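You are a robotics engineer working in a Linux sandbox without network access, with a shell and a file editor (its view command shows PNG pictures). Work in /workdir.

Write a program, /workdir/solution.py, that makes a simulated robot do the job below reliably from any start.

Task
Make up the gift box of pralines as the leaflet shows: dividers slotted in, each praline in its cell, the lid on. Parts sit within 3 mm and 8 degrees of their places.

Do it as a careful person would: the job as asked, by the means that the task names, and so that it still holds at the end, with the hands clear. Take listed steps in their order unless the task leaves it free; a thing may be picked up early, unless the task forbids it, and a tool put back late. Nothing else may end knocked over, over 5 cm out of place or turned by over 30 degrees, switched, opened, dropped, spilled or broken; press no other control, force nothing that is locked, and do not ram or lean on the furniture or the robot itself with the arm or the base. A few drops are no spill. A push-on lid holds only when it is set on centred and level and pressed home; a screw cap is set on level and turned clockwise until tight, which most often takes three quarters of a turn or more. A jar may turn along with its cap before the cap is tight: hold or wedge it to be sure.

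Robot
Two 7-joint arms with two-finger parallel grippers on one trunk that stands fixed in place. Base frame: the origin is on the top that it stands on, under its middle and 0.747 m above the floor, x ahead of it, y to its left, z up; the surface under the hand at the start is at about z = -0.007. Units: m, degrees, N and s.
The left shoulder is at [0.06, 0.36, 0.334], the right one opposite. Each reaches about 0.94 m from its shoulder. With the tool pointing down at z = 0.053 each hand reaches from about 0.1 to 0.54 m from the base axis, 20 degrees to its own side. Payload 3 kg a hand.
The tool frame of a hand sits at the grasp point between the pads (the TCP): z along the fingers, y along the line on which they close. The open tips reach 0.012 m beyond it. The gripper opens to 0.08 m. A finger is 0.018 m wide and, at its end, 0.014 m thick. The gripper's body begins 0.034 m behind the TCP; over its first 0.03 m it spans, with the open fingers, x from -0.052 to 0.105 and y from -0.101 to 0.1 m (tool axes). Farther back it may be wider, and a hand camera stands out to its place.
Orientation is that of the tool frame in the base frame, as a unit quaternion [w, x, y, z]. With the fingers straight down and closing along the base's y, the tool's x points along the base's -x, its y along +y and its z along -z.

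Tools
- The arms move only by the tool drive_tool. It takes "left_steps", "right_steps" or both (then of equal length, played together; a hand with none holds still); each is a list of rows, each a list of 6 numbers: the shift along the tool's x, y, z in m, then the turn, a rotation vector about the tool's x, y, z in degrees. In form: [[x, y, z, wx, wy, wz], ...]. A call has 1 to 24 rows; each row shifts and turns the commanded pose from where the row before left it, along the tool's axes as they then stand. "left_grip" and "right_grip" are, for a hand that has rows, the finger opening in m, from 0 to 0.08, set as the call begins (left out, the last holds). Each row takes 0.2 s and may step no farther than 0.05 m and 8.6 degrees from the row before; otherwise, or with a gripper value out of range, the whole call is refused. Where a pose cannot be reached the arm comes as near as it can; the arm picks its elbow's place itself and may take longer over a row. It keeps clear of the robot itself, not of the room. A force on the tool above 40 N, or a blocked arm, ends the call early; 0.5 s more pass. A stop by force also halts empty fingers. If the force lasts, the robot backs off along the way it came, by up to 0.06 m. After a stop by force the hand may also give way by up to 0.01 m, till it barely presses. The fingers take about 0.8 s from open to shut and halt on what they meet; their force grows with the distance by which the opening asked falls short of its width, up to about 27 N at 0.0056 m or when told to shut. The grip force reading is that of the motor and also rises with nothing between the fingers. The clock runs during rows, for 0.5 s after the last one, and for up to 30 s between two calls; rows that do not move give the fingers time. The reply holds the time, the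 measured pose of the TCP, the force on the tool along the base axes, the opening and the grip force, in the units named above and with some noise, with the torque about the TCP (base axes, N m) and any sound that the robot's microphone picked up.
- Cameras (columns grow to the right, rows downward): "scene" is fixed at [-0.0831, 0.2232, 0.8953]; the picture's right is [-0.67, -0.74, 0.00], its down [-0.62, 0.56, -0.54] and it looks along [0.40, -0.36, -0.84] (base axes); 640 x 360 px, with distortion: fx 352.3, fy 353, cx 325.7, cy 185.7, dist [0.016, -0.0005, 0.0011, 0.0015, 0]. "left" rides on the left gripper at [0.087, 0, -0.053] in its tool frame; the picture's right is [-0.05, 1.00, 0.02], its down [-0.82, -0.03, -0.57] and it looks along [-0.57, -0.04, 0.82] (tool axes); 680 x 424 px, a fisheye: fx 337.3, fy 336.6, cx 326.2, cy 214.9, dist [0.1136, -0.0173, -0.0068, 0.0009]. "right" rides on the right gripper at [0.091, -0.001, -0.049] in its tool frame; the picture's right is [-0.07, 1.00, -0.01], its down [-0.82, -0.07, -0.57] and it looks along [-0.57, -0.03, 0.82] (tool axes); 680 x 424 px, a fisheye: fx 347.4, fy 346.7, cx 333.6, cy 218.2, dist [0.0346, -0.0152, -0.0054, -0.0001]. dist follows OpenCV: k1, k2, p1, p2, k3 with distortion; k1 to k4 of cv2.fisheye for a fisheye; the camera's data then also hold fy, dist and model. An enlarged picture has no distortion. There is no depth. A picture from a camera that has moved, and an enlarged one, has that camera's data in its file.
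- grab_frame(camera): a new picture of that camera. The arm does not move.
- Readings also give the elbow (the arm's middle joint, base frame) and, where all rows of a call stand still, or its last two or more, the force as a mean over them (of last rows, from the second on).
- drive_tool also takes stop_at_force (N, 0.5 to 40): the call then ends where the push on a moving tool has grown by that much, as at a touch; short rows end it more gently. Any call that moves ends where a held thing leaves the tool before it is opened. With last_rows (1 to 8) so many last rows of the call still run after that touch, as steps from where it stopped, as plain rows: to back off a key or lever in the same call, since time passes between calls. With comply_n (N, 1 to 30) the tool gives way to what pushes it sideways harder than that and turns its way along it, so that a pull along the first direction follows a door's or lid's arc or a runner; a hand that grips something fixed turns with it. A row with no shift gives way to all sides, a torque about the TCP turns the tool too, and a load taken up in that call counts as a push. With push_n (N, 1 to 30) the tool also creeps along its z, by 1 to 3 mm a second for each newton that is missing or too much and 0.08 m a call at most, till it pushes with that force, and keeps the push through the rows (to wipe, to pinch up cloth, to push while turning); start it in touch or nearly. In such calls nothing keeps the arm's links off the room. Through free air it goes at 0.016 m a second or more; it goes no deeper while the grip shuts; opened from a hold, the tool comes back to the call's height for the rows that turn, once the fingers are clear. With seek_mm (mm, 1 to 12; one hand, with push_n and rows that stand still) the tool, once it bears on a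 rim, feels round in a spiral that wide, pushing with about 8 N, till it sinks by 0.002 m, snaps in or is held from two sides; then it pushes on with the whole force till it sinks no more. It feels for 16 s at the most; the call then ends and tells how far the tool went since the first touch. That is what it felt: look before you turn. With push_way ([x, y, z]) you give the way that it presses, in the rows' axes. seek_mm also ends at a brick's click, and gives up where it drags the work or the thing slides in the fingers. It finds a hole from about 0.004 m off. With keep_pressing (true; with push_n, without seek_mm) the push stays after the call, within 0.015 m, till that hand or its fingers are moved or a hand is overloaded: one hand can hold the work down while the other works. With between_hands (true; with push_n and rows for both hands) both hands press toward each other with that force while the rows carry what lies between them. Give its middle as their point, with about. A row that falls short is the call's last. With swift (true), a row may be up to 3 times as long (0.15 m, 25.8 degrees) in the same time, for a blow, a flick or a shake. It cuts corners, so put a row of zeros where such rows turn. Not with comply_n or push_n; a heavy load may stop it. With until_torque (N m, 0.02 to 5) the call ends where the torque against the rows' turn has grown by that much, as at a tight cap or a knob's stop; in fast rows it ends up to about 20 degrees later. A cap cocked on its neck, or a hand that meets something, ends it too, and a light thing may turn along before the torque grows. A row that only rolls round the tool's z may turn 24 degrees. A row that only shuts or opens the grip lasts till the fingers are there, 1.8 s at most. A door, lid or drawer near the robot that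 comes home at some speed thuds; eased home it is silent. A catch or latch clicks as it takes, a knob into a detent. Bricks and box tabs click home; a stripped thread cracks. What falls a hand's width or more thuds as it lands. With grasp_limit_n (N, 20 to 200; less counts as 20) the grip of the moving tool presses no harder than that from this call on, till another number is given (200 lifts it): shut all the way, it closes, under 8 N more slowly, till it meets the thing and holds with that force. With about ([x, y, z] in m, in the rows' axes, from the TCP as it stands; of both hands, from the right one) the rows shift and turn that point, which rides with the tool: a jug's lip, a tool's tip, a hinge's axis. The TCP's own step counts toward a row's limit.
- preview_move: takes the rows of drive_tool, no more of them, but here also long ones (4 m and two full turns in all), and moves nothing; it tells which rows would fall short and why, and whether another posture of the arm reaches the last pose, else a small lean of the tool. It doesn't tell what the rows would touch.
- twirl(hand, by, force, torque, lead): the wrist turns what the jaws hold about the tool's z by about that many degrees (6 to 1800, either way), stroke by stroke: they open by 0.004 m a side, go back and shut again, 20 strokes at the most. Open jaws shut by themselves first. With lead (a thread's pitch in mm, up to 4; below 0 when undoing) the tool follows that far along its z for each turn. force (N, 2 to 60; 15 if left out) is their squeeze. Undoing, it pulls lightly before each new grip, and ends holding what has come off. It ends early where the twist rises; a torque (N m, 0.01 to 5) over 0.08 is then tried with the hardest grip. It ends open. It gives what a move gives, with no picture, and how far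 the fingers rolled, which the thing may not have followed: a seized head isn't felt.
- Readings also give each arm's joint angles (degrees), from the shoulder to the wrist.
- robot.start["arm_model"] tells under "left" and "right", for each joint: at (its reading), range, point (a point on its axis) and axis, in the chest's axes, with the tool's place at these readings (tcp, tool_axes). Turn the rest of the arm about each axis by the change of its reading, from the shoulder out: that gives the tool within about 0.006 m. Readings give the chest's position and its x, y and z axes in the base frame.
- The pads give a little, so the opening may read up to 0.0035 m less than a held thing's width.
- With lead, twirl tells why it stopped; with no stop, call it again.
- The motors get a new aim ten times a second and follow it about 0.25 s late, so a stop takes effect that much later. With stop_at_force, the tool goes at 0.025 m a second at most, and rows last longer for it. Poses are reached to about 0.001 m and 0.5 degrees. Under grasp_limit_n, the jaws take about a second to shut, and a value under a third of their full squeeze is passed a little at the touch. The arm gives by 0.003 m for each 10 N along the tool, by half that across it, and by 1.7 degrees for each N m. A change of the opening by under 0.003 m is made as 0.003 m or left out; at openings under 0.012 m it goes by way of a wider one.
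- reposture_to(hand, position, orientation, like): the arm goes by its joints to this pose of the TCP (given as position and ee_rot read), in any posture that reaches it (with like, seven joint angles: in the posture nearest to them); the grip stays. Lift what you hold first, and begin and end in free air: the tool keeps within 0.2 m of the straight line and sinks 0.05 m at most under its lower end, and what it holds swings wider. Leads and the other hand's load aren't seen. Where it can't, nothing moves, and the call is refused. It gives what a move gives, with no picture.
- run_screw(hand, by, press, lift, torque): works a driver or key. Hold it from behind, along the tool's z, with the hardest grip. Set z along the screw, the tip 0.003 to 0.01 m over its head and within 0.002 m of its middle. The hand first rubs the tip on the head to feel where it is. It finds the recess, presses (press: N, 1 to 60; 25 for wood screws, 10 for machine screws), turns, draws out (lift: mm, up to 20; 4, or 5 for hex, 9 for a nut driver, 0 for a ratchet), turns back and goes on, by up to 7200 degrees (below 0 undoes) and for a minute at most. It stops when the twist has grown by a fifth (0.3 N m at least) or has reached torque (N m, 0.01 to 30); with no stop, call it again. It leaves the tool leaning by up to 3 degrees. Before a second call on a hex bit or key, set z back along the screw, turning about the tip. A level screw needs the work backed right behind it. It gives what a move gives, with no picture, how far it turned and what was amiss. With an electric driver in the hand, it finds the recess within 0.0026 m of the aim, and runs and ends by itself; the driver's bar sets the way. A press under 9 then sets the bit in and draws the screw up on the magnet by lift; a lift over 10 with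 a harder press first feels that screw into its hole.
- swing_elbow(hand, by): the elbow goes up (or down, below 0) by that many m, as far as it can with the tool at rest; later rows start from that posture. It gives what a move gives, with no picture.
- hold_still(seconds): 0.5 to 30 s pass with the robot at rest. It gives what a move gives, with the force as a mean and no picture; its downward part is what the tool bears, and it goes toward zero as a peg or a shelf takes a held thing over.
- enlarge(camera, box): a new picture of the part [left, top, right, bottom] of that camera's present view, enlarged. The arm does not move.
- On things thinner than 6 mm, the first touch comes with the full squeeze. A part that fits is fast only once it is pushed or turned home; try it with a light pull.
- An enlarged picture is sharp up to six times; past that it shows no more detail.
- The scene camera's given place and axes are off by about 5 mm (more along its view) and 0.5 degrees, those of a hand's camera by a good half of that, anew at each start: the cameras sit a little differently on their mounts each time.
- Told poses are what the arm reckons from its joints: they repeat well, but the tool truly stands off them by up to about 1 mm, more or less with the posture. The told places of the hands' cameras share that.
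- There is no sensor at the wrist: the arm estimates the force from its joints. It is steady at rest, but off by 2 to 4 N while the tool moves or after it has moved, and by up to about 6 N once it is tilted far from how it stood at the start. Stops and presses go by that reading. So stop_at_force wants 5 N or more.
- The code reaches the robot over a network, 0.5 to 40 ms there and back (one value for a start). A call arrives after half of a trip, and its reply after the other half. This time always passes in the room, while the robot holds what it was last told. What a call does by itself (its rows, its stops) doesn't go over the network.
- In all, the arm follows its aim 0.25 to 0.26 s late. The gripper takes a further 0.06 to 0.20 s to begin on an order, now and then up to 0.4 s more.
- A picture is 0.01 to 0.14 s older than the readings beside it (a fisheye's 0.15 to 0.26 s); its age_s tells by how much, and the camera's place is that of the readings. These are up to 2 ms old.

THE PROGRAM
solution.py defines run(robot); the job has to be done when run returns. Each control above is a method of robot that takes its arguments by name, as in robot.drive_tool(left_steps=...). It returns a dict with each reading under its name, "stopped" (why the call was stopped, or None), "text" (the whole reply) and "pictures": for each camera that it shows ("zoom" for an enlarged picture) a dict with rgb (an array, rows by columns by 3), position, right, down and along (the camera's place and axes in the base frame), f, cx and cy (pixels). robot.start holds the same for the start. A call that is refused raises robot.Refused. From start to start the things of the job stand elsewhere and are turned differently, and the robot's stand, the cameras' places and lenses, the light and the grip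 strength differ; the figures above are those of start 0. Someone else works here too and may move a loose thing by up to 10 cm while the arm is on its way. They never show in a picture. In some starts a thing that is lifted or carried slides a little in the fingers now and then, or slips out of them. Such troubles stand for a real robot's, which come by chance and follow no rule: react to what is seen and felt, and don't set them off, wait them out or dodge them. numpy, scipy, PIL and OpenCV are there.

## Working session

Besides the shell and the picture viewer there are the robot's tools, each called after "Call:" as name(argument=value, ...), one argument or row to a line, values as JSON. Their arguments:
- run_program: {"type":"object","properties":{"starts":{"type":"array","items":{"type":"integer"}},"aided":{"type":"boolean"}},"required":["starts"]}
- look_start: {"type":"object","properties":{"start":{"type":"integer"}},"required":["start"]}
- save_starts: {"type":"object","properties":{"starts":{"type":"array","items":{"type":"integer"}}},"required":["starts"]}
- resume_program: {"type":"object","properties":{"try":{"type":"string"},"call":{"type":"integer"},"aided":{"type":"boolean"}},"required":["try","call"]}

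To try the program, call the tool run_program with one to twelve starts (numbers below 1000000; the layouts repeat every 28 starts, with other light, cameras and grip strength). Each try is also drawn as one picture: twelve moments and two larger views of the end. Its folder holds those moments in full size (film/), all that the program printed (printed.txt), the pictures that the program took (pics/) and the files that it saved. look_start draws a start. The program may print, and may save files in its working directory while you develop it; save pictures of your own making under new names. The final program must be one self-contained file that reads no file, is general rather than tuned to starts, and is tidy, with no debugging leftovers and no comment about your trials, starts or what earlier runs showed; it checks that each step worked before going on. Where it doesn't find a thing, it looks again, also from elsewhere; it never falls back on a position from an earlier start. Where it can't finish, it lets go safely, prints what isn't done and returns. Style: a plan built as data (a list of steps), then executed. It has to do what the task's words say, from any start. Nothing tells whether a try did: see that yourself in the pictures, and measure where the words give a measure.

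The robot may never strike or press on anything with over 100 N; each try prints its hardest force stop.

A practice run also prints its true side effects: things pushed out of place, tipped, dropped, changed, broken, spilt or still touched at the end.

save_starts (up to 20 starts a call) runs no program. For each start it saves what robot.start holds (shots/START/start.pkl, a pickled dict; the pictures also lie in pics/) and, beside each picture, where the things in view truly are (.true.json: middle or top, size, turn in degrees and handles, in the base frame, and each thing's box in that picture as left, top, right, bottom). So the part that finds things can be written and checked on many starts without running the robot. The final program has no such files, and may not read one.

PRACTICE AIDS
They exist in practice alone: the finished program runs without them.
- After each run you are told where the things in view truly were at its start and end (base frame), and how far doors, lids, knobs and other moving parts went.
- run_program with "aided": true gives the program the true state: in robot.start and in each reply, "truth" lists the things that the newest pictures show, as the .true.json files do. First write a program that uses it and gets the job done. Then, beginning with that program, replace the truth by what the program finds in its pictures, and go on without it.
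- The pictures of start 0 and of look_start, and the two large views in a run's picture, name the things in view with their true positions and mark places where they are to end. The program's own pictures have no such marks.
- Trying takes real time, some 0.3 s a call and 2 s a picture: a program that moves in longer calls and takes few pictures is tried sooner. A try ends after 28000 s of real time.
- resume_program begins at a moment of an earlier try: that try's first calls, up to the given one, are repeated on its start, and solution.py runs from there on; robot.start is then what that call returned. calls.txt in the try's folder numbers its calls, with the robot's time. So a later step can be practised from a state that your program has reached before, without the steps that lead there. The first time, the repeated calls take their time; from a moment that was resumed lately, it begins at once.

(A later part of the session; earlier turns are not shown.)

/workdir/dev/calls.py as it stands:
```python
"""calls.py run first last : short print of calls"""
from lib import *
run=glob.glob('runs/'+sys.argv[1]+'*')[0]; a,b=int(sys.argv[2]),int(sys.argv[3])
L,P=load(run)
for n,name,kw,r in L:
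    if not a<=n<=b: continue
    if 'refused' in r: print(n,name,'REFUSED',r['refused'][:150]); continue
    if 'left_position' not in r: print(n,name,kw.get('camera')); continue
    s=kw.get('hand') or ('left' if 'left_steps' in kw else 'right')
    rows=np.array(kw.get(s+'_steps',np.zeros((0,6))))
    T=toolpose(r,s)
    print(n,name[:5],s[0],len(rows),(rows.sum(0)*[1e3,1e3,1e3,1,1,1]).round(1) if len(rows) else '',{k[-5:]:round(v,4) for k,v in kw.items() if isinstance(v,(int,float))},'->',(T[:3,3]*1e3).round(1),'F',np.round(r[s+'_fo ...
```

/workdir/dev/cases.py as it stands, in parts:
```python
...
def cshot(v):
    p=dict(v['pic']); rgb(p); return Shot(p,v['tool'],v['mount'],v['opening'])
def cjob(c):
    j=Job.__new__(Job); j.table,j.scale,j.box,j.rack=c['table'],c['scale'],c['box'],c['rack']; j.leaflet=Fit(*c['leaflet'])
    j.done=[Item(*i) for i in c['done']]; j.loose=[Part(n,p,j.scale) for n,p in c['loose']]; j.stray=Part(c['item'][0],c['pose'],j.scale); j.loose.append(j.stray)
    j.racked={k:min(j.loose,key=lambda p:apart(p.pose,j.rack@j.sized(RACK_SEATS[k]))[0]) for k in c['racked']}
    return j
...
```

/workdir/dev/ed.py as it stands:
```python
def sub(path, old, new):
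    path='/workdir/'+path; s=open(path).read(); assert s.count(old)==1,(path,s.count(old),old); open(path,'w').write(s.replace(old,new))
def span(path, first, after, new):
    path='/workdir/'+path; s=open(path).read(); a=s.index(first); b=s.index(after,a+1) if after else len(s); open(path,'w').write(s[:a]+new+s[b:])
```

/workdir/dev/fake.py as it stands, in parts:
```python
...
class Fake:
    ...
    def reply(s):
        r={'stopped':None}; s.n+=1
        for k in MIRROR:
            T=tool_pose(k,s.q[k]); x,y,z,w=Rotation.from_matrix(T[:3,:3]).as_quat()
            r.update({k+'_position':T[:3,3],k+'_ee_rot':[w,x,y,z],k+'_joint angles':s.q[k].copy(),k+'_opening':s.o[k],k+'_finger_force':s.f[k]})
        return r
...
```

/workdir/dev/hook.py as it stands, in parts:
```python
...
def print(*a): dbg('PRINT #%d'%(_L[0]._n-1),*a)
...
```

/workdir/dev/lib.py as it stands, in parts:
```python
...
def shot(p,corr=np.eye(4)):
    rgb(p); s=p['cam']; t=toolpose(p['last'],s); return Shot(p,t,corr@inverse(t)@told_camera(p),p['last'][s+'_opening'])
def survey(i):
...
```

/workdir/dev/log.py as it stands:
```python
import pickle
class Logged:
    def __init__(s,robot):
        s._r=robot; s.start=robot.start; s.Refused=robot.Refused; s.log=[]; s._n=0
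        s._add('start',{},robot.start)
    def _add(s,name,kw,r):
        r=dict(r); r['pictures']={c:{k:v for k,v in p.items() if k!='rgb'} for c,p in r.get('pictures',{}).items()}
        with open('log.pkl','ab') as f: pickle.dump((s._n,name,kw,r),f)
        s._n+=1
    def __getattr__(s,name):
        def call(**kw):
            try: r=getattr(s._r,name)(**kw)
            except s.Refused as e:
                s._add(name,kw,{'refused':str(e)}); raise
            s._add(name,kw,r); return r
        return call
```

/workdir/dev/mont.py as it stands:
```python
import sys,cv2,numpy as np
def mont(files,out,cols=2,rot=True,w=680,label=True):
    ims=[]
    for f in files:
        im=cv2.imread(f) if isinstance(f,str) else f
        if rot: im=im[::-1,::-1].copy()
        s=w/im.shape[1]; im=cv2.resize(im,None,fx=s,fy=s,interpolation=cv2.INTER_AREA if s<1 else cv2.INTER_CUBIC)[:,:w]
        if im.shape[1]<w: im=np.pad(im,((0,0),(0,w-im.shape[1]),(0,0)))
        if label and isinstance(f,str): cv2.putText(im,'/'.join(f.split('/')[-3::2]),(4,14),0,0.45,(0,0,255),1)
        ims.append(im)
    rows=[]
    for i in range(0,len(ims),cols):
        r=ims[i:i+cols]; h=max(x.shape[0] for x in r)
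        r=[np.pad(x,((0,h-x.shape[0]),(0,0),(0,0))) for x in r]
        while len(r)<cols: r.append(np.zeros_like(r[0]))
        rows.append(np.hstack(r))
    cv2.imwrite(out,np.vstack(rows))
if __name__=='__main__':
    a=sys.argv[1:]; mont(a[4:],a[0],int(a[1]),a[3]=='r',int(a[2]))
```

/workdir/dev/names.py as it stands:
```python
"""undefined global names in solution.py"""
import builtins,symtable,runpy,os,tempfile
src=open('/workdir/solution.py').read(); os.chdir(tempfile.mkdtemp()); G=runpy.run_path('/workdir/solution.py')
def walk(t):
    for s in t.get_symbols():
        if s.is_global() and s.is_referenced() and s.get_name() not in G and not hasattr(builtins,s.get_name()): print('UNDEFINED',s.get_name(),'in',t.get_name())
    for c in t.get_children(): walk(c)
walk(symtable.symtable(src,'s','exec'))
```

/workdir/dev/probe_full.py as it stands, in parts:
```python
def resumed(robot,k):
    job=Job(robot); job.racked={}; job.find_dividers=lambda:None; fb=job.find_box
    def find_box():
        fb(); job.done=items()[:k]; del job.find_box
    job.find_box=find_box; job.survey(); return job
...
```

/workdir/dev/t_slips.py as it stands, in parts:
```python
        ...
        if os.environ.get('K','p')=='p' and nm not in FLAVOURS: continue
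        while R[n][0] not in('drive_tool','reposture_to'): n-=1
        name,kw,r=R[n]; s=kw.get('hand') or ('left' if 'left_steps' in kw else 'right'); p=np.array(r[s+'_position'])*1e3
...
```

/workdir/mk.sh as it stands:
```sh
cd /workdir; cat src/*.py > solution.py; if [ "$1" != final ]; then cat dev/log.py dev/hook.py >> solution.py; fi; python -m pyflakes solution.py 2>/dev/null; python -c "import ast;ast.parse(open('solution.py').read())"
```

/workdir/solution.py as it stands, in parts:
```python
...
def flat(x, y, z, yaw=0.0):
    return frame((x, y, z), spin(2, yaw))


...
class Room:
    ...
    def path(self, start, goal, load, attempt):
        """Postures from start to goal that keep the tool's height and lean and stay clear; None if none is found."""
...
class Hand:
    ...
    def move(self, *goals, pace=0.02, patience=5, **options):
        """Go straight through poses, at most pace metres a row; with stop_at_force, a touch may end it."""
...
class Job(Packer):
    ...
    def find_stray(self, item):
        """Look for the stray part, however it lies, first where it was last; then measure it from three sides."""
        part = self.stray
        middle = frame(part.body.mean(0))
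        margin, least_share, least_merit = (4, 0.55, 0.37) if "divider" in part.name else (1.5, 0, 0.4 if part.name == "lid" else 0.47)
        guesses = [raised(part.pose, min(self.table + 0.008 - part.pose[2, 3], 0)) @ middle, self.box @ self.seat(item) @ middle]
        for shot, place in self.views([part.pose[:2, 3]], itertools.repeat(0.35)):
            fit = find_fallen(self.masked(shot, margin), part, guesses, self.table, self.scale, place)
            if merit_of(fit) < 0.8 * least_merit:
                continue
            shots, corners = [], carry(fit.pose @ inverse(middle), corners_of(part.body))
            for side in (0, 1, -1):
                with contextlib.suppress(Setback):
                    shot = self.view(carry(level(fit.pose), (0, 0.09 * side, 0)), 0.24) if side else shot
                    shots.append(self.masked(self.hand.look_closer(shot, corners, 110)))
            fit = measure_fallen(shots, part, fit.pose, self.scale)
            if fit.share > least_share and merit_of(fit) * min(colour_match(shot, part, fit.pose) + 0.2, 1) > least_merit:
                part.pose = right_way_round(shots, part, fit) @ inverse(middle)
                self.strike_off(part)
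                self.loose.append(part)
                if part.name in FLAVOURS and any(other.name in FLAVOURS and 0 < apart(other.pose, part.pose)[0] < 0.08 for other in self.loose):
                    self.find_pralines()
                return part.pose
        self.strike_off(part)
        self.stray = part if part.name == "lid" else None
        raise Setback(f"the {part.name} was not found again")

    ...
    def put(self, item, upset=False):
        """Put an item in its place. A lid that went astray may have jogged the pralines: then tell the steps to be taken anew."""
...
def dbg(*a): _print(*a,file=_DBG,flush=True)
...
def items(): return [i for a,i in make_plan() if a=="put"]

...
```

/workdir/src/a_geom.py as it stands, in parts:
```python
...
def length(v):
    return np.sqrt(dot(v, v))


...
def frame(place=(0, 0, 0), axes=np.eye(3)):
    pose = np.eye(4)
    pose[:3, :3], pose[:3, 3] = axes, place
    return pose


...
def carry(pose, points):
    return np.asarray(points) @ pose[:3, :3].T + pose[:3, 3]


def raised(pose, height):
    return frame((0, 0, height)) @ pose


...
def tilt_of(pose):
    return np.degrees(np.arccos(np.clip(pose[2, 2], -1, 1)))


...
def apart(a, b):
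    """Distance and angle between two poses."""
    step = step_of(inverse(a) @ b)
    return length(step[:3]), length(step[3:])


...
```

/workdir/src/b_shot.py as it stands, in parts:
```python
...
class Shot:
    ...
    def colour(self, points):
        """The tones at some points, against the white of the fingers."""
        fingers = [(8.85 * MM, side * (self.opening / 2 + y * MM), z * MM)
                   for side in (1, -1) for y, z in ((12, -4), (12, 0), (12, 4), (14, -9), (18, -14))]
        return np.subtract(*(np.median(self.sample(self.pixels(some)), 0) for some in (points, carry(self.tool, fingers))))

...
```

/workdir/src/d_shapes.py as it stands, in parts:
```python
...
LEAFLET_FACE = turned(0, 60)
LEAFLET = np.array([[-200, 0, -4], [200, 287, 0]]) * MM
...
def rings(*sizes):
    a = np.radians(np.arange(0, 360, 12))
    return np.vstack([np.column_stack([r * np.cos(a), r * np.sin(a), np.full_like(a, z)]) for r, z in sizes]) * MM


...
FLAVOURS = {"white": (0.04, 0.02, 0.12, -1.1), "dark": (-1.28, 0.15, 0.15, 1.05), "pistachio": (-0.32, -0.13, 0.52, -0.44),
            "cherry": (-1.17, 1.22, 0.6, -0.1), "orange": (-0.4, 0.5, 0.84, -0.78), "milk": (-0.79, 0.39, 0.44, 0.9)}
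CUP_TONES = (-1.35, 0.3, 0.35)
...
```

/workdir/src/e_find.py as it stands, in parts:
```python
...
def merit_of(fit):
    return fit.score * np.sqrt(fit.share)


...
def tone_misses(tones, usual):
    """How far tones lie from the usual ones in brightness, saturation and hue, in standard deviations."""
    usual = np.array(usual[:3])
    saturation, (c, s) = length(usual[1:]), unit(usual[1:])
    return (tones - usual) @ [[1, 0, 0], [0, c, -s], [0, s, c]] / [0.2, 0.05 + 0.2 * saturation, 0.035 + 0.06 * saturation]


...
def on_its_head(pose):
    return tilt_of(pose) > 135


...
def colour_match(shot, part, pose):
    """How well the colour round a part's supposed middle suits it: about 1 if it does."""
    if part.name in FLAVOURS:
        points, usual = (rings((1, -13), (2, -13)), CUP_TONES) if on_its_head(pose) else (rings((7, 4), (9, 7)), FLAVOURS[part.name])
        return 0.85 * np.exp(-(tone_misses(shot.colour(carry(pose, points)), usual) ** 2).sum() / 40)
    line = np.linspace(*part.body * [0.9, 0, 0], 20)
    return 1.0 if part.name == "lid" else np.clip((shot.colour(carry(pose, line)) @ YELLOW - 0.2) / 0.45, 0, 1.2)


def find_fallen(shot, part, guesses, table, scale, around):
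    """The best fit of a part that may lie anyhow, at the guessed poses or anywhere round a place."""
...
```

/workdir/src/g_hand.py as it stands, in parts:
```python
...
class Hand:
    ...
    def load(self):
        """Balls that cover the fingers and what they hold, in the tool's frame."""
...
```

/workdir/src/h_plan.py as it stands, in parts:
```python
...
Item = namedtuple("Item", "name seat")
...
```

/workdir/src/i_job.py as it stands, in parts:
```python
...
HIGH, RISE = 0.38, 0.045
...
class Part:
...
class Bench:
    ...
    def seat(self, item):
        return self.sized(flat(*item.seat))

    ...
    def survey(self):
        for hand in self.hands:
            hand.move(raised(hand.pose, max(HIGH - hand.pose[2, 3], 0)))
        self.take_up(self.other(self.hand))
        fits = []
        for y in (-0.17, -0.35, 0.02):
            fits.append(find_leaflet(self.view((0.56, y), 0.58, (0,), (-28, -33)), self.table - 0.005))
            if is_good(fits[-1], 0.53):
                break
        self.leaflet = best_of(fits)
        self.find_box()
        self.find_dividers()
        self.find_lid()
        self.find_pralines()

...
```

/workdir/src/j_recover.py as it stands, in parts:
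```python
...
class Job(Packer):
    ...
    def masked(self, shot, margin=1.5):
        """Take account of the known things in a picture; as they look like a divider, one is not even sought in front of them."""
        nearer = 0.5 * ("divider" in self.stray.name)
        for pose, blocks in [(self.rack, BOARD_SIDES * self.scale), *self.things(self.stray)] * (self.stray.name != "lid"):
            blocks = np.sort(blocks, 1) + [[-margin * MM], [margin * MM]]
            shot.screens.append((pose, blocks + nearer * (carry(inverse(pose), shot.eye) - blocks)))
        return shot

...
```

```bash
cd /workdir; sh mk.sh; cat > dev/t_pr.py <<'E'
"""stray pralines: first wide view of each search, and its close views"""
from cases import *
from multiprocessing import Pool
W=[]
for f in sorted(glob.glob('/workdir/dev/cases/%s*.pkl'%sys.argv[1])):
    k=0
    for c in pickle.load(open(f,'rb')):
        if c['item'][0] in FLAVOURS and c['views'] and k<4: W.append(c); k+=1
def one(i):
    c=W[i]; j=cjob(c); part=j.stray; V=c['views']; s=cshot(V[0]); middle=frame(part.body.mean(0))
    s.screens.append((j.leaflet.pose @ LEAFLET_FACE, [LEAFLET * j.leaflet.scale]))
    g=[raised(part.pose, min(j.table + 0.008 - part.pose[2, 3], 0)) @ middle, j.box @ j.seat(Item(*c['item'])) @ middle]
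    import lib; keep=[]; bo=lib.best_of
    def best(fs): fs=list(fs); keep[:]=fs; return bo(fs)
    lib.best_of=best; f=find_fallen(j.masked(s),part,g,j.table,j.scale,part.pose[:2,3]); lib.best_of=bo
    m=[max([merit_of(x) for x in keep if on_its_head(x.pose)==h],default=0) for h in (0,1)]
    old=None if c['found'] is None else c['found']@middle
    return '%s %d %s new %s tilt %.0f | normal %.2f head %.2f | old %s'%(c['run'][-3:],c['n'],part.name[:2],(f.pose[:3,3]*1e3).round(),tilt_of(f.pose),*m,old is not None and 'd %.0f tilt %.0f'%(apart(old,f.pose)[0]*1e3,tilt_of(old)))
if __name__=='__main__':
    with Pool(2) as p: print('\n'.join(p.map(one,range(len(W)))))
E
for i in $(seq 56); do [ $(grep -c '^051' /tmp/replay.txt) -ge 12 ] && break; sleep 10; done; cat /tmp/replay.txt | tr '\n' ';' | head -c 800
```

```text
051_start226 656 656 9;051_start227 907 907 5;051_start224 1394 1394 11;051_start229 1026 1026 8;051_start230 634 634 9;
```

```bash
cd /workdir; for i in $(seq 57); do [ $(grep -c '^051' /tmp/replay.txt) -ge 12 ] && break; sleep 10; done; grep -c '^051' /tmp/replay.txt
```

```text
12
```

```bash
cd /workdir; python dev/t_pr.py 051 2>&1 | tail -n 45 | head -c 3800
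```

```text
224 399 wh new [ 335. -206.    4.] tilt 154 | normal 0.46 head 0.75 | old False
224 512 wh new [ 410. -472.    6.] tilt 0 | normal 0.00 head 0.00 | old False
224 613 wh new [ 218. -209.    4.] tilt 15 | normal 0.15 head 0.00 | old False
224 754 wh new [ 215. -209.    5.] tilt 14 | normal 0.15 head 0.00 | old False
226 409 ch new [ 152. -277.    6.] tilt 82 | normal 0.68 head 0.30 | old d 3 tilt 80
226 438 ch new [ 152. -277.    0.] tilt 80 | normal 0.90 head 0.54 | old d 8 tilt 78
226 465 ch new [ 152. -277.    1.] tilt 79 | normal 0.91 head 0.47 | old d 7 tilt 79
226 488 ch new [ 152. -277.    1.] tilt 80 | normal 0.91 head 0.55 | old d 7 tilt 78
227 366 pi new [ 344. -306.   10.] tilt 78 | normal 0.66 head 0.25 | old d 3 tilt 79
227 416 pi new [ 382. -155.    9.] tilt 4 | normal 0.86 head 0.57 | old d 3 tilt 1
229 369 pi new [ 360. -175.    4.] tilt 7 | normal 0.59 head 0.36 | old d 2 tilt 0
229 393 pi new [ 361. -176.    3.] tilt 2 | normal 0.85 head 0.00 | old d 4 tilt 1
229 415 pi new [ 362. -176.    1.] tilt 5 | normal 0.84 head 0.23 | old d 6 tilt 1
229 437 pi new [ 362. -175.   -1.] tilt 4 | normal 0.90 head 0.00 | old d 8 tilt 1
230 443 ch new [ 167. -353.    8.] tilt 21 | normal 0.63 head 0.21 | old d 1 tilt 80
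230 465 ch new [ 166. -353.    3.] tilt 81 | normal 0.68 head 0.29 | old d 5 tilt 80
230 491 ch new [ 166. -354.    3.] tilt 80 | normal 0.70 head 0.19 | old d 4 tilt 83
230 504 ch new [ 166. -353.    3.] tilt 81 | normal 0.72 head 0.27 | old d 4 tilt 80
232 410 ch new [307.  10.  13.] tilt 5 | normal 0.60 head 0.46 | old d 3 tilt 80
232 453 ch new [379. 158.   5.] tilt 5 | normal 0.86 head 0.40 | old d 1 tilt 7
232 476 ch new [415.  74.   6.] tilt 9 | normal 0.68 head 0.26 | old d 3 tilt 5
233 475 mi new [274. -74.  11.] tilt 73 | normal 0.66 head 0.34 | old d 4 tilt 79
233 503 mi new [ 361. -102.   11.] tilt 1 | normal 0.82 head 0.32 | old d 4 tilt 1
235 476 or new [ 373. -176.   13.] tilt 1 | normal 0.77 head 0.51 | old d 3 tilt 2
236 377 ch new [ 388. -120.   18.] tilt 7 | normal 0.91 head 0.45 | old d 7 tilt 6
238 307 da new [341. -33.  12.] tilt 2 | normal 0.68 head 0.67 | old d 3 tilt 1
240 297 da new [ 312. -354.   11.] tilt 0 | normal 0.78 head 0.27 | old d 2 tilt 0
241 274 da new [ 292. -112.   12.] tilt 174 | normal 0.57 head 0.63 | old d 271 tilt 102
241 320 da new [ 346. -378.   -3.] tilt 101 | normal 0.83 head 0.64 | old d 11 tilt 101
241 371 da new [ 347. -379.   -7.] tilt 101 | normal 0.73 head 0.59 | old d 14 tilt 101
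241 417 da new [374.  50.   2.] tilt 0 | normal 0.70 head 0.22 | old d 2 tilt 1
```

```bash
cd /workdir/dev; python - <<'E'
from ed import *
span('src/e_find.py','        points, usual = (rings((1, -13)','    line = np.linspace(*part.body','''        patches, usual = [rings((7, 4), (9, 7))], FLAVOURS[part.name]
        if on_its_head(pose):
            patches, usual = [rings((1.5, -13)), rings((9, -13))], CUP_TONES
        return np.prod([0.85 * np.exp(-(tone_misses(shot.colour(carry(pose, patch)), usual) ** 2).sum() / 40) for patch in patches])
''')
E
cd ..; sh mk.sh; sed -n '/^def colour_match/,/^def find_fallen/p' src/e_find.py; python dev/t_pr.py 051 2>&1 | awk '{printf "%s %s %s %s/%s; ",$1,$2,$3,$(NF-($NF=="False"?5:8)),$(NF-($NF=="False"?3:6))}' | head -c 1800
```

```text
def colour_match(shot, part, pose):
    """How well the colour round a part's supposed middle suits it: about 1 if it does."""
    if part.name in FLAVOURS:
        patches, usual = [rings((7, 4), (9, 7))], FLAVOURS[part.name]
        if on_its_head(pose):
            patches, usual = [rings((1.5, -13)), rings((9, -13))], CUP_TONES
        return np.prod([0.85 * np.exp(-(tone_misses(shot.colour(carry(pose, patch)), usual) ** 2).sum() / 40) for patch in patches])
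    line = np.linspace(*part.body * [0.9, 0, 0], 20)
    return 1.0 if part.name == "lid" else np.clip((shot.colour(carry(pose, line)) @ YELLOW - 0.2) / 0.45, 0, 1.2)


def find_fallen(shot, part, guesses, table, scale, around):
224 399 wh 0.49/0.09; 224 512 wh 0.00/0.00; 224 613 wh 0.15/0.00; 224 754 wh 0.15/0.00; 226 409 ch 0.68/0.16; 226 438 ch 0.90/0.32; 226 465 ch 0.91/0.34; 226 488 ch 0.91/0.44; 227 366 pi 0.66/0.02; 227 416 pi 0.86/0.09; 229 369 pi 0.59/0.01; 229 393 pi 0.85/0.00; 229 415 pi 0.84/0.10; 229 437 pi 0.90/0.00; 230 443 ch 0.63/0.11; 230 465 ch 0.68/0.17; 230 491 ch 0.70/0.12; 230 504 ch 0.72/0.15; 232 410 ch 0.60/0.13; 232 453 ch 0.86/0.20; 232 476 ch 0.68/0.13; 233 475 mi 0.66/0.23; 233 503 mi 0.82/0.19; 235 476 or 0.77/0.18; 236 377 ch 0.91/0.09; 238 307 da 0.68/0.14; 240 297 da 0.78/0.14; 241 274 da 0.57/0.46; 241 320 da 0.83/0.51; 241 371 da 0.73/0.48; 241 417 da 0.70/0.00; 
```

```bash
cd /workdir; sed -i 's/rings((9, -13))\], CUP/rings((5.5, -13))], CUP/' src/e_find.py; sh mk.sh; python dev/t_pr.py 051 2>&1 | awk '{printf "%s %s %s %s/%s; ",$1,$2,$3,$(NF-($NF=="False"?5:8)),$(NF-($NF=="False"?3:6))}' | head -c 1800
```

```text
224 399 wh 0.49/0.63; 224 512 wh 0.00/0.00; 224 613 wh 0.15/0.00; 224 754 wh 0.15/0.00; 226 409 ch 0.68/0.15; 226 438 ch 0.90/0.42; 226 465 ch 0.91/0.33; 226 488 ch 0.91/0.44; 227 366 pi 0.66/0.02; 227 416 pi 0.86/0.09; 229 369 pi 0.59/0.01; 229 393 pi 0.85/0.00; 229 415 pi 0.84/0.10; 229 437 pi 0.90/0.00; 230 443 ch 0.63/0.10; 230 465 ch 0.68/0.17; 230 491 ch 0.70/0.12; 230 504 ch 0.72/0.15; 232 410 ch 0.60/0.14; 232 453 ch 0.86/0.22; 232 476 ch 0.68/0.12; 233 475 mi 0.66/0.20; 233 503 mi 0.82/0.18; 235 476 or 0.77/0.19; 236 377 ch 0.91/0.09; 238 307 da 0.68/0.13; 240 297 da 0.78/0.14; 241 274 da 0.57/0.45; 241 320 da 0.83/0.50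; 241 371 da 0.73/0.46; 241 417 da 0.70/0.00; 
```

```bash
cd /workdir; for r in 224:399 226:409 229:369 230:443 241:274; do python - <<E
import pickle,sys; sys.path.insert(0,'dev')
c=[c for c in pickle.load(open('dev/cases/051_start${r%:*}.pkl','rb')) if c['n']==${r#*:}][0]; print('$r',len(c['done']),round(c['scale'],4),c['box'][:2,3].round(3))
E
done
(sed -n '1,/job.find_box=find_box/p' dev/probe_full.py; cat <<'E'
def _run(robot):
    y=robot.start['t']; K=min(KS,key=lambda k:abs(k[0]-y))[1]; dbg('t',y,'K',K)
    job=resumed(robot,K)
    for item in items()[K:K+1]: job.put(item)
E
python - <<'E'
import sys; sys.path.insert(0,'dev')
from off import load
print('KS=',[([r['t'] for n,_,_,r in load('runs/051_start%d'%s)[0] if n==c][0],k) for s,c,k in ((224,398,7),(226,408,13),(229,368,11),(230,442,13))])
E
) > dev/probe_resume.py; tail -n 1 dev/probe_resume.py; sh mk.sh; cat dev/probe_resume.py >> solution.py; python dev/names.py | grep -v "in top"
```

```text
224:399 7 1.0427 [ 0.253 -0.16 ]
226:409 13 0.9924 [0.282 0.089]
229:369 11 1.0498 [ 0.315 -0.118]
230:443 13 1.0199 [ 0.232 -0.121]
241:274 8 0.981 [ 0.35  -0.089]
KS= [(543.9, 7), (514.1, 13), (479.1, 11), (602.5, 13)]
```

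Call:
resume_program(
  try="051_start224",
  call=398,
  aided=true,
)

```text
start 224: the program ran to its end; ended at 546 s after 7 calls; force stops 0; side effects: none; picture: runs/053_start224/film.png
truly, at the start (base frame, m): long praline box middle [0.217, -0.178, 0.001], turned -150.0 degrees; long gold divider middle [0.267, 0.133, 0.007], turned -82.0 degrees; short gold divider middle [0.183, 0.201, 0.007], turned -82.0 degrees; short gold divider middle [0.188, 0.161, 0.007], turned -82.0 degrees; short gold divider middle [0.194, 0.122, 0.007], turned -82.0 degrees; short gold divider middle [0.199, 0.083, 0.007], turned -82.0 degrees; short gold divider middle [0.205, 0.044, 0.007], turned -82.0 degrees; dark praline middle [0.411, -0.453, 0.01], turned -1.0 degrees; white praline middle [0.374, -0.546, 0.01], turned 64.0 degrees; cherry praline middle [0.411, -0.495, 0.01], turned 139.0 degrees; pistachio praline middle [0.47, -0.386, 0.01], turned -80.0 degrees; milk praline middle [0.348, -0.377, 0.01], turned -44.0 degrees; orange praline middle [0.396, -0.41, 0.01], turned 72.0 degrees; dark praline middle [0.493, -0.492, 0.01], turned -128.0 degrees; white praline middle [0.458, -0.45, 0.01], turned 145.0 degrees; cherry praline middle [0.359, -0.493, 0.01], turned 165.0 degrees
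truly, at the end (base frame, m): long praline box middle [0.255, -0.159, 0.001], turned -150.0 degrees; long gold divider middle [0.255, -0.159, 0.003], turned 30.0 degrees; short gold divider middle [0.254, -0.159, 0.003], turned -150.0 degrees; short gold divider middle [0.291, -0.138, 0.003], turned 30.0 degrees; short gold divider middle [0.219, -0.18, 0.003], turned 30.0 degrees; short gold divider middle [0.327, -0.118, 0.003], turned -150.0 degrees; short gold divider middle [0.183, -0.2, 0.003], turned 30.0 degrees; dark praline middle [0.411, -0.453, 0.01], turned -1.0 degrees; white praline middle [0.336, -0.202, 0.007], turned 84.0 degrees; cherry praline middle [0.411, -0.495, 0.01], turned 139.0 degrees; pistachio praline middle [0.47, -0.386, 0.01], turned -80.0 degrees; milk praline middle [0.348, -0.377, 0.01], turned -44.0 degrees; orange praline middle [0.396, -0.41, 0.01], turned 72.0 degrees; dark praline middle [0.465, -0.545, 0.01], turned -129.0 degrees; white praline middle [0.298, -0.11, 0.01], turned 169.0 degrees; cherry praline middle [0.359, -0.493, 0.01], turned 165.0 degrees
END: Setback('the right hand did not get to its place')
```

Call:
resume_program(
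  try="051_start226",
  call=408,
  aided=true,
)

```text
start 226: the program ran to its end; ended at 718 s after 157 calls; force stops 0; side effects: none; picture: runs/054_start226/film.png
truly, at the start (base frame, m): long praline box middle [0.284, 0.081, -0.001], turned -164.0 degrees; long gold divider middle [0.324, 0.409, 0.005], turned -135.0 degrees; short gold divider middle [0.327, 0.512, 0.005], turned -135.0 degrees; short gold divider middle [0.301, 0.485, 0.005], turned -135.0 degrees; short gold divider middle [0.274, 0.458, 0.005], turned -135.0 degrees; short gold divider middle [0.248, 0.432, 0.005], turned -135.0 degrees; short gold divider middle [0.221, 0.405, 0.005], turned -135.0 degrees; dark praline middle [0.163, -0.106, 0.007], turned 110.0 degrees; white praline middle [0.282, -0.228, 0.007], turned -154.0 degrees; cherry praline middle [0.144, -0.141, 0.007], turned -87.0 degrees; pistachio praline middle [0.286, -0.134, 0.007], turned -104.0 degrees; milk praline middle [0.228, -0.254, 0.007], turned -133.0 degrees; orange praline middle [0.228, -0.202, 0.007], turned 58.0 degrees; dark praline middle [0.224, -0.15, 0.007], turned -31.0 degrees; white praline middle [0.213, -0.081, 0.007], turned -150.0 degrees; cherry praline middle [0.169, -0.237, 0.007], turned -6.0 degrees
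truly, at the end (base frame, m): long praline box middle [0.282, 0.089, -0.001], turned -164.0 degrees; long gold divider middle [0.282, 0.09, 0.001], turned -164.0 degrees; short gold divider middle [0.206, 0.067, 0.001], turned -164.0 degrees; short gold divider middle [0.358, 0.112, 0.001], turned -164.0 degrees; short gold divider middle [0.244, 0.078, 0.001], turned -164.0 degrees; short gold divider middle [0.32, 0.101, 0.001], turned -164.0 degrees; short gold divider middle [0.282, 0.09, 0.001], turned -163.0 degrees; dark praline middle [0.37, 0.135, 0.007], turned 151.0 degrees; white praline middle [0.23, 0.054, 0.007], turned -153.0 degrees; cherry praline middle [0.295, 0.114, 0.007], turned -146.0 degrees; pistachio praline middle [0.257, 0.103, 0.007], turned -112.0 degrees; milk praline middle [0.246, -0.238, 0.007], turned -135.0 degrees; orange praline middle [0.248, -0.186, 0.007], turned 56.0 degrees; dark praline middle [0.191, 0.043, 0.007], turned -30.0 degrees; white praline middle [0.333, 0.124, 0.007], turned -109.0 degrees; cherry praline middle [0.265, 0.067, 0.008], turned -125.0 degrees
END: TypeError("'NoneType' object is not subscriptable")
```

Call:
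resume_program(
  try="051_start229",
  call=368,
  aided=true,
)

```text
start 229: the program ran to its end; ended at 552 s after 69 calls; force stops 0; side effects: none; picture: runs/055_start229/film.png
truly, at the start (base frame, m): long praline box middle [0.308, -0.118, 0.003], turned -137.0 degrees; long gold divider middle [0.233, 0.187, 0.009], turned -57.0 degrees; short gold divider middle [0.126, 0.213, 0.008], turned -57.0 degrees; short gold divider middle [0.148, 0.179, 0.008], turned -57.0 degrees; short gold divider middle [0.17, 0.146, 0.008], turned -57.0 degrees; short gold divider middle [0.192, 0.113, 0.008], turned -57.0 degrees; short gold divider middle [0.214, 0.079, 0.008], turned -57.0 degrees; dark praline middle [0.33, -0.42, 0.011], turned 135.0 degrees; white praline middle [0.418, -0.506, 0.011], turned 94.0 degrees; cherry praline middle [0.427, -0.37, 0.011], turned 163.0 degrees; pistachio praline middle [0.394, -0.296, 0.011], turned -20.0 degrees; milk praline middle [0.363, -0.5, 0.011], turned -117.0 degrees; orange praline middle [0.482, -0.361, 0.011], turned 34.0 degrees; dark praline middle [0.46, -0.307, 0.011], turned -51.0 degrees; white praline middle [0.469, -0.469, 0.011], turned -34.0 degrees; cherry praline middle [0.402, -0.413, 0.011], turned 53.0 degrees
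truly, at the end (base frame, m): long praline box middle [0.316, -0.118, 0.003], turned -137.0 degrees; long gold divider middle [0.316, -0.118, 0.005], turned 43.0 degrees; short gold divider middle [0.316, -0.118, 0.004], turned -136.0 degrees; short gold divider middle [0.347, -0.089, 0.004], turned -136.0 degrees; short gold divider middle [0.286, -0.147, 0.004], turned -137.0 degrees; short gold divider middle [0.377, -0.06, 0.004], turned 43.0 degrees; short gold divider middle [0.255, -0.175, 0.004], turned -137.0 degrees; dark praline middle [0.254, -0.206, 0.011], turned 124.0 degrees; white praline middle [0.285, -0.176, 0.011], turned 152.0 degrees; cherry praline middle [0.427, -0.37, 0.011], turned 163.0 degrees; pistachio praline middle [0.286, -0.118, 0.011], turned -2.0 degrees; milk praline middle [0.363, -0.5, 0.011], turned -117.0 degrees; orange praline middle [0.482, -0.361, 0.011], turned 34.0 degrees; dark praline middle [0.378, -0.03, 0.011], turned -12.0 degrees; white praline middle [0.348, -0.06, 0.011], turned 49.0 degrees; cherry praline middle [0.402, -0.413, 0.011], turned 53.0 degrees
```

```bash
cd /workdir; grep -v sight runs/054_start226/dbg.txt | tail -n 42 | cut -c1-170 | head -c 4000; grep PRINT runs/055_start229/dbg.txt
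```

```text
#138 put_in  cpu 53
   #139 see_held [  0.5   0.    0.7 175.4   0.  -40.2] score 0.35 share 0.78
   #139 see_box p [282.   89.7  -9.7] yaw 16.27 tilt [-0.   -0.13] s 0.9897 score 0.75 share 0.34
   #141 see_held [   0.5   -0.     0.7 -175.4    0.    40.4] score 0.28 share 0.78
#145 check cherry cpu 53
   #145 see_box p [281.5  89.3  -9.2] yaw 16.17 tilt [-0.04 -0.05] s 0.9897 score 0.73 share 0.45
   #145 check [-3.4  2.8  0.3  0.   0.   0. ] score 0.32 share 1.00
!! #145 check: the cherry does not sit in its place
PRINT #145 Setback with the cherry: the cherry does not sit in its place.
#146 recover cherry cpu 53
#149 find_stray cherry cpu 53
Traceback (most recent call last):
  File "solution.py", line 1798, in run
    try: _run(robot)
         ~~~~^^^^^^^
  File "solution.py", line 1824, in _run
    for item in items()[K:K+1]: job.put(item)
                                ~~~~~~~^^^^^^
  File "solution.py", line 1695, in put
    self.recover(item)
    ~~~~~~~~~~~~^^^^^^
  File "solution.py", line 1784, in new
    try: r=old(self,*a,**k)
           ~~~^^^^^^^^^^^^^
  File "solution.py", line 1674, in recover
    if self.stray is None or tilt_of(self.find_stray(item)) < most_tilt or item.name == "lid":
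                                     ~~~~~~~~~~~~~~~^^^^^^
  File "solution.py", line 1784, in new
    try: r=old(self,*a,**k)
           ~~~^^^^^^^^^^^^^
  File "solution.py", line 1543, in find_stray
    fit = find_fallen(self.masked(shot, margin), part, guesses, self.table, self.scale, place)
                      ~~~~~~~~~~~^^^^^^^^^^^^^^
  File "solution.py", line 1533, in masked
    shot.screens.append((pose, blocks + nearer * (carry(inverse(pose), shot.eye) - blocks)))
                                                        ~~~~~~~^^^^^^
  File "solution.py", line 64, in inverse
    return frame(-pose[:3, :3].T @ pose[:3, 3], pose[:3, :3].T)
                  ~~~~^^^^^^^^
TypeError: 'NoneType' object is not subscriptable

END cpu 54
```

```bash
cd /workdir/dev; python - <<'E'
from ed import *
sub('src/i_job.py','''            hand.move(raised(hand.pose, max(HIGH - hand.pose[2, 3], 0)))
''','''            with contextlib.suppress(Setback):
                hand.move(raised(hand.pose, max(HIGH - hand.pose[2, 3], 0)))
''')
sub('dev/probe_resume.py','''    for item in items()[K:K+1]: job.put(item)''','''    job.rack=flat(.2,.7,job.table); item=items()[K]
    job.stray=Part(item.name,flat(*robot.start['right_position']),job.scale); job.loose=[p for p in job.loose if p.name!=item.name]+[job.stray]
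    job.put(item,True)''')
E
cd ..; sh mk.sh; cat dev/probe_resume.py >> solution.py
```

```text
(no output)
```

Call:
resume_program(
  try="051_start224",
  call=398,
  aided=true,
)

```text
start 224: the program ran to its end; ended at 1927 s after 1218 calls; force stops 0; side effects: pb praline1 broken; picture: runs/056_start224/film.png
truly, at the start (base frame, m): long praline box middle [0.217, -0.178, 0.001], turned -150.0 degrees; long gold divider middle [0.267, 0.133, 0.007], turned -82.0 degrees; short gold divider middle [0.183, 0.201, 0.007], turned -82.0 degrees; short gold divider middle [0.188, 0.161, 0.007], turned -82.0 degrees; short gold divider middle [0.194, 0.122, 0.007], turned -82.0 degrees; short gold divider middle [0.199, 0.083, 0.007], turned -82.0 degrees; short gold divider middle [0.205, 0.044, 0.007], turned -82.0 degrees; dark praline middle [0.411, -0.453, 0.01], turned -1.0 degrees; white praline middle [0.374, -0.546, 0.01], turned 64.0 degrees; cherry praline middle [0.411, -0.495, 0.01], turned 139.0 degrees; pistachio praline middle [0.47, -0.386, 0.01], turned -80.0 degrees; milk praline middle [0.348, -0.377, 0.01], turned -44.0 degrees; orange praline middle [0.396, -0.41, 0.01], turned 72.0 degrees; dark praline middle [0.493, -0.492, 0.01], turned -128.0 degrees; white praline middle [0.458, -0.45, 0.01], turned 145.0 degrees; cherry praline middle [0.359, -0.493, 0.01], turned 165.0 degrees
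truly, at the end (base frame, m): long praline box middle [0.254, -0.157, 0.001], turned -150.0 degrees; long gold divider middle [0.254, -0.157, 0.003], turned 30.0 degrees; short gold divider middle [0.253, -0.157, 0.003], turned -149.0 degrees; short gold divider middle [0.289, -0.136, 0.003], turned 31.0 degrees; short gold divider middle [0.218, -0.178, 0.003], turned 31.0 degrees; short gold divider middle [0.325, -0.114, 0.003], turned -150.0 degrees; short gold divider middle [0.182, -0.199, 0.003], turned 30.0 degrees; dark praline middle [0.411, -0.453, 0.01], turned -1.0 degrees; white praline middle [0.334, 0.02, 0.006], turned 65.0 degrees; cherry praline middle [0.411, -0.495, 0.01], turned 139.0 degrees; pistachio praline middle [0.47, -0.386, 0.01], turned -80.0 degrees; milk praline middle [0.348, -0.377, 0.01], turned -44.0 degrees; orange praline middle [0.396, -0.41, 0.01], turned 72.0 degrees; dark praline middle [0.465, -0.545, 0.01], turned -129.0 degrees; white praline middle [0.296, -0.108, 0.01], turned 170.0 degrees; cherry praline middle [0.359, -0.493, 0.01], turned 165.0 degrees
END: Setback('the white could not be put in its place')
```

Call:
resume_program(
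  try="051_start226",
  call=408,
  aided=true,
)

```text
start 226: the program ran to its end; ended at 913 s after 350 calls; force stops 0; side effects: none; picture: runs/057_start226/film.png
truly, at the start (base frame, m): long praline box middle [0.284, 0.081, -0.001], turned -164.0 degrees; long gold divider middle [0.324, 0.409, 0.005], turned -135.0 degrees; short gold divider middle [0.327, 0.512, 0.005], turned -135.0 degrees; short gold divider middle [0.301, 0.485, 0.005], turned -135.0 degrees; short gold divider middle [0.274, 0.458, 0.005], turned -135.0 degrees; short gold divider middle [0.248, 0.432, 0.005], turned -135.0 degrees; short gold divider middle [0.221, 0.405, 0.005], turned -135.0 degrees; dark praline middle [0.163, -0.106, 0.007], turned 110.0 degrees; white praline middle [0.282, -0.228, 0.007], turned -154.0 degrees; cherry praline middle [0.144, -0.141, 0.007], turned -87.0 degrees; pistachio praline middle [0.286, -0.134, 0.007], turned -104.0 degrees; milk praline middle [0.228, -0.254, 0.007], turned -133.0 degrees; orange praline middle [0.228, -0.202, 0.007], turned 58.0 degrees; dark praline middle [0.224, -0.15, 0.007], turned -31.0 degrees; white praline middle [0.213, -0.081, 0.007], turned -150.0 degrees; cherry praline middle [0.169, -0.237, 0.007], turned -6.0 degrees
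truly, at the end (base frame, m): long praline box middle [0.282, 0.089, -0.001], turned -164.0 degrees; long gold divider middle [0.282, 0.09, 0.001], turned -164.0 degrees; short gold divider middle [0.206, 0.067, 0.001], turned -164.0 degrees; short gold divider middle [0.358, 0.112, 0.001], turned -164.0 degrees; short gold divider middle [0.244, 0.078, 0.001], turned -164.0 degrees; short gold divider middle [0.32, 0.101, 0.001], turned -164.0 degrees; short gold divider middle [0.282, 0.09, 0.001], turned -163.0 degrees; dark praline middle [0.37, 0.135, 0.007], turned 151.0 degrees; white praline middle [0.23, 0.054, 0.007], turned -153.0 degrees; cherry praline middle [0.295, 0.114, 0.007], turned -146.0 degrees; pistachio praline middle [0.257, 0.103, 0.007], turned -112.0 degrees; milk praline middle [0.228, -0.254, 0.007], turned -133.0 degrees; orange praline middle [0.228, -0.202, 0.007], turned 58.0 degrees; dark praline middle [0.191, 0.043, 0.007], turned -30.0 degrees; white praline middle [0.333, 0.124, 0.007], turned -109.0 degrees; cherry praline middle [0.154, -0.276, 0.008], turned -28.0 degrees
END: Setback('the cherry could not be put in its place')
```

```bash
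cd /workdir; for r in 056_start224 057_start226; do grep -E "PRINT|measured|right_|set_down|check \[|END" runs/$r/dbg.txt | cut -c1-140 | head -c 1800; done
```

```text
   #86 measured p [  48.2 -268.8   13. ] yaw -64.94 tilt [ 10.49 -55.53] s 1.0431 score 0.55 share 1.00
#87 right_praline  cpu 22
!! #86 right_praline: no hand gets over the place
PRINT #86 Setback with the white: no hand gets over the place.
PRINT #89 A view was left out: the right hand does not get over the place.
PRINT #92 A view was left out: stopped in row 12 (left hand): the arm was blocked (arm near the other arm); the commanded pose is now the me
   #118 measured p [191.4 449.5   5. ] yaw -170.12 tilt [-54.68  -5.85] s 1.0431 score 0.33 share 1.00
   #132 measured p [ 334.5 -202.5    7.6] yaw -2.30 tilt [-21.96  -6.58] s 1.0431 score 0.69 share 1.00
#133 right_praline  cpu 47
#161 set_down  cpu 48
   #181 measured p [ 219.3 -155.9   13.2] yaw -47.55 tilt [-23.54  49.15] s 1.0431 score 0.26 share 0.98
   #193 measured p [ 295.8 -107.6   10.7] yaw -0.47 tilt [-1.99  1.77] s 1.0431 score 0.82 share 0.31
   #208 measured p [333.5  19.6   6.6] yaw -1.63 tilt [1.47 5.  ] s 1.0431 score 0.53 share 1.00
   #221 measured p [333.3  23.4   5.4] yaw 0.09 tilt [-0.85  2.04] s 1.0431 score 0.47 share 1.00
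   #249 measured p [191.9 445.6   7.7] yaw -85.11 tilt [  8.92 -55.59] s 1.0431 score 0.29 share 1.00
   #269 measured p [ 206.6 -237.7   16.2] yaw 130.39 tilt [-28.65  47.97] s 1.0431 score 0.38 share 0.95
PRINT #269 Setback with the white: the white was not found again.
   #300 measured p [334.5  19.9   4.8] yaw 91.82 tilt [ 1.86 -0.86] s 1.0431 score 0.49 share 1.00
   #319 measured p [ 338.7 -364.6    1.2] yaw 152.21 tilt [-39.64  41.16] s 1.0431 score 0.59 share 0.55
   #333 measured p [334.3  17.6   5. ] yaw -88.16 tilt [1.99 3.3 ] s 1.0431 score 0.48 share 1.00
   #346 measured p [ 468.6 -365.     1.1] yaw -73.76 tilt [ 2.65 56.96] s 1.0431 score 0.41 share 0.76
   #3   #61 measured p [ 602.6 -660.9    9.1] yaw 0.32 tilt [-55.92  12.29] s 0.9900 score 0.25 share 1.00
   #91 measured p [ 151.7 -276.3    6.2] yaw -85.54 tilt [-31.37 -47.03] s 0.9900 score 0.79 share 1.00
#100 right_praline  cpu 38
!! #99 right_praline: no hand gets over the place
PRINT #99 Setback with the cherry: no hand gets over the place.
   #126 measured p [ 153.3 -276.2    9. ] yaw -126.75 tilt [-31.09 -46.88] s 0.9900 score 0.74 share 1.00
#137 right_praline  cpu 47
!! #136 right_praline: no hand gets over the place
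PRINT #136 Setback with the cherry: no hand gets over the place.
   #159 measured p [ 153.2 -276.2    8.7] yaw -125.48 tilt [-30.74 -46.96] s 0.9900 score 0.78 share 1.00
#166 right_praline  cpu 54
!! #165 right_praline: no hand gets over the place
PRINT #165 Setback with the cherry: no hand gets over the place.
   #181 measured p [ 153.1 -276.2    8.4] yaw -118.73 tilt [-30.69 -46.99] s 0.9900 score 0.74 share 1.00
#189 right_praline  cpu 62
!! #188 right_praline: no hand gets over the place
PRINT #188 Setback with the cherry: no hand gets over the place.
   #204 measured p [ 153.2 -276.2    8.6] yaw -114.44 tilt [-30.46 -47.17] s 0.9900 score 0.78 share 1.00
#212 right_praline  cpu 69
!! #211 right_praline: no hand gets over the place
PRINT #211 Setback with the cherry: no hand gets over the place.
   #233 measured p [ 153.3 -276.1    8.8] yaw -138.71 tilt [-31.4  -46.74] s 0.9900 score 0.73 share 1.00
#244 right_praline  cpu 78
!! #243 right_praline: no hand gets over the place
PRINT #243 Setback with the cherry: no hand gets over the place.
   #267 measured p [ 153.1 -276.3    7.7] yaw -153.41 tilt [-30.84 -46.53] s 0.9900 score 0.72 share 1.00
#275 right_praline  cpu 86
!! #274 right_praline: no hand gets over the place
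PRINT #274 Setback with 
```

```bash
cd /workdir; ls runs | tail -n 3; cat > dev/t_x.py <<'E'
from lib import *
L,P=load('runs/056_start224'); last=None
for n,name,kw,r in L:
    for t in r.get('truth') or []:
        if t['name']=='white praline' and length(np.subtract(t['centre'],(.297,-.109,.01)))>.01:
            k=(tuple(t['centre']),t.get('tilt'))
            if last is None or length(np.subtract(k[0],last[0]))>.02 or abs(k[1]-last[1])>8: print(n,k,end='; '); last=k
print()
for n,name,kw,r in L:
    s='left' if 'left_steps' in kw else 'right'
    if name=='drive_tool' and s+'_finger_force' in r and (r[s+'_finger_force']>5 or r['stopped']): print(n,s[0],r[s+'_opening'],r[s+'_finger_force'],(r['stopped'] or '')[25:70],end='; ')
E
python dev/t_x.py | head -c 2500; echo; python dev/calls.py 056_start224 133 170 | cut -c1-130 | head -c 4200
```

```text
055_start229
056_start224
057_start226
0 ((0.336, -0.202, 0.007), 156); 152 ((0.33, -0.204, 0.006), 174); 160 ((0.329, -0.204, 0.05), 179); 161 ((0.339, -0.01, 0.059), 179); 162 ((0.333, 0.015, 0.06), 179); 163 ((0.334, 0.02, 0.03), 179); 164 ((0.335, 0.02, 0.006), 179); 
92 r 0.0799 0.1 and): the arm was blocked (arm near the other; 144 l 0.0352 0.0 nd): the force on the tool changed by as much; 
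133 repos l 0  {} -> [ 359.5 -166.6  140.6] F [ 1. -0.  0.] o 0.0799  
134 repos l 0  {} -> [323.1 -34.2 135.8] F [-0.  0.  1.] o 0.0799  
135 repos l 0  {} -> [306.4  54.5 134.5] F [-1.  2.  1.] o 0.0799  
136 repos l 0  {} -> [299.8  84.2 130.8] F [-2. -1. -0.] o 0.0799  
137 repos l 0  {} -> [301.9  87.6 125.2] F [-1.  1.  0.] o 0.0799  
138 repos l 0  {} -> [326.   54.8 114.1] F [-1.  1.  1.] o 0.0799  
139 repos l 0  {} -> [355.9 -15.   98.3] F [-0.  1.  1.] o 0.0799  
140 repos l 0  {} -> [ 352.9 -141.2   80.2] F [0. 2. 0.] o 0.0799  
141 repos l 0  {} -> [ 332.3 -204.    72.1] F [-1.  0.  0.] o 0.0799  
142 drive l 1 [0. 0. 0. 0. 0. 0.] {'_grip': 0.0349} -> [ 332.1 -203.8   72. ] F [-0.  1. -0.] o 0.0352  
143 drive l 3 [ 3.  -1.  24.8 -0.  -0.  -0. ] {} -> [ 334.7 -201.9   47.2] F [-1.  1.  0.] o 0.0352  
144 drive l 8 [ 0.  0. 25.  0.  0.  0.] {'force': 6} -> [ 334.7 -202.2   22.5] F [-1.  2.  2.] o 0.0352 stopped in row 8 (left han
145 drive l 1 [0. 0. 0. 0. 0. 0.] {'_grip': 0.0269} -> [ 334.6 -202.2   22.4] F [-1.  2.  1.] o 0.0263  
146 drive l 1 [0. 0. 0. 0. 0. 0.] {'_grip': 0.034} -> [ 334.6 -202.3   22.5] F [-0.  1.  2.] o 0.034  
147 drive l 1 [0. 0. 0. 0. 0. 0.] {'_grip': 0.0269} -> [ 334.6 -202.2   22.3] F [-0.  2.  1.] o 0.0263  
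148 drive l 1 [0. 0. 0. 0. 0. 0.] {'_grip': 0.034} -> [ 334.7 -202.2   22.4] F [-0.  1.  2.] o 0.034  
149 drive l 1 [0. 0. 0. 0. 0. 0.] {'_grip': 0.0268} -> [ 334.6 -202.1   22.1] F [-0.  2.  1.] o 0.027  
150 drive l 1 [0. 0. 0. 0. 0. 0.] {'_grip': 0.0247} -> [ 334.6 -202.1   22.1] F [-0.  2.  2.] o 0.0241  
151 drive l 1 [0. 0. 0. 0. 0. 0.] {'_grip': 0.034} -> [ 334.7 -202.1   22.1] F [-0.  1.  2.] o 0.034  
152 drive l 1 [0. 0. 0. 0. 0. 0.] {'_grip': 0.0278} -> [ 334.7 -202.1   22.1] F [-0.  2.  1.] o 0.0281  
153 drive l 1 [0. 0. 0. 0. 0. 0.] {'_grip': 0.0258} -> [ 334.6 -202.1   22. ] F [-0.  2.  1.] o 0.0252  
154 drive l 1 [0. 0. 0. 0. 0. 0.] {'_grip': 0.034} -> [ 334.7 -202.1   22. ] F [-0.  1.  2.] o 0.034  
155 drive l 1 [0. 0. 0. 0. 0. 0.] {'_grip': 0.0268} -> [ 334.8 -202.1   21.9] F [-0.  2.  1.] o 0.027  
156 drive l 1 [0. 0. 0. 0. 0. 0.] {'_grip': 0.0247} -> [ 334.8 -202.    21.9] F [-0.  2.  1.] o 0.0241  
157 drive l 1 [0. 0. 0. 0. 0. 0.] {'_grip': 0.034} -> [ 334.7 -202.1   23. ] F [-1.  2.  1.] o 0.034  
158 drive l 1 [0. 0. 0. 0. 0. 0.] {'_grip': 0.0266} -> [ 334.7 -202.1   22.9] F [-1.  2.  1.] o 0.0263  
159 drive l 1 [0. 0. 0. 0. 0. 0.] {'_grip': 0.024} -> [ 334.7 -202.1   22.8] F [-1.  2.  1.] o 0.0233  
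160 drive l 6 [  0.1   0.  -45.    0.    0.    0. ] {} -> [ 334.4 -202.1   66.9] F [-2.  3. -0.] o 0.0233  
161 repos l 0  {} -> [344.7 -10.2  76.1] F [ 1. -0. -1.] o 0.0233  
162 repos l 0  {} -> [338.2  15.6  77.1] F [ 1. -1. -1.] o 0.0233  
163 drive l 3 [ 2.3 -4.3 30.1 -0.1 -0.  -0.1] {} -> [339.6  19.8  47. ] F [0. 2. 1.] o 0.0233  
164 drive l 8 [ 0.  0. 25.  0.  0.  0.] {'force': 6} -> [339.9  20.4  22.1] F [-2.  0.  4.] o 0.0237  
165 drive l 1 [0. 0. 0. 0. 0. 0.] {'_grip': 0.0337} -> [339.9  20.4  22. ] F [-2.  0.  2.] o 0.0337  
166 drive l 6 [  0.   0. -45.   0.   0.   0.] {} -> [339.9  20.3  67.1] F [ 0.  2. -0.] o 0.0337  
167 repos l 0  {} -> [391.2   7.  157.8] F [ 0.  1. -1.] o 0.0337  
168 repos l 0  {} -> [341.4  -6.9 262.4] F [ 1.  0. -0.] o 0.0337  
169 drive l 1 [0. 0. 0. 0. 0. 0.] {'_grip': 0.08} -> [342.2  -7.3 262.1] F [-2. -0. -2.] o 0.0795  
170 grab_frame left
```

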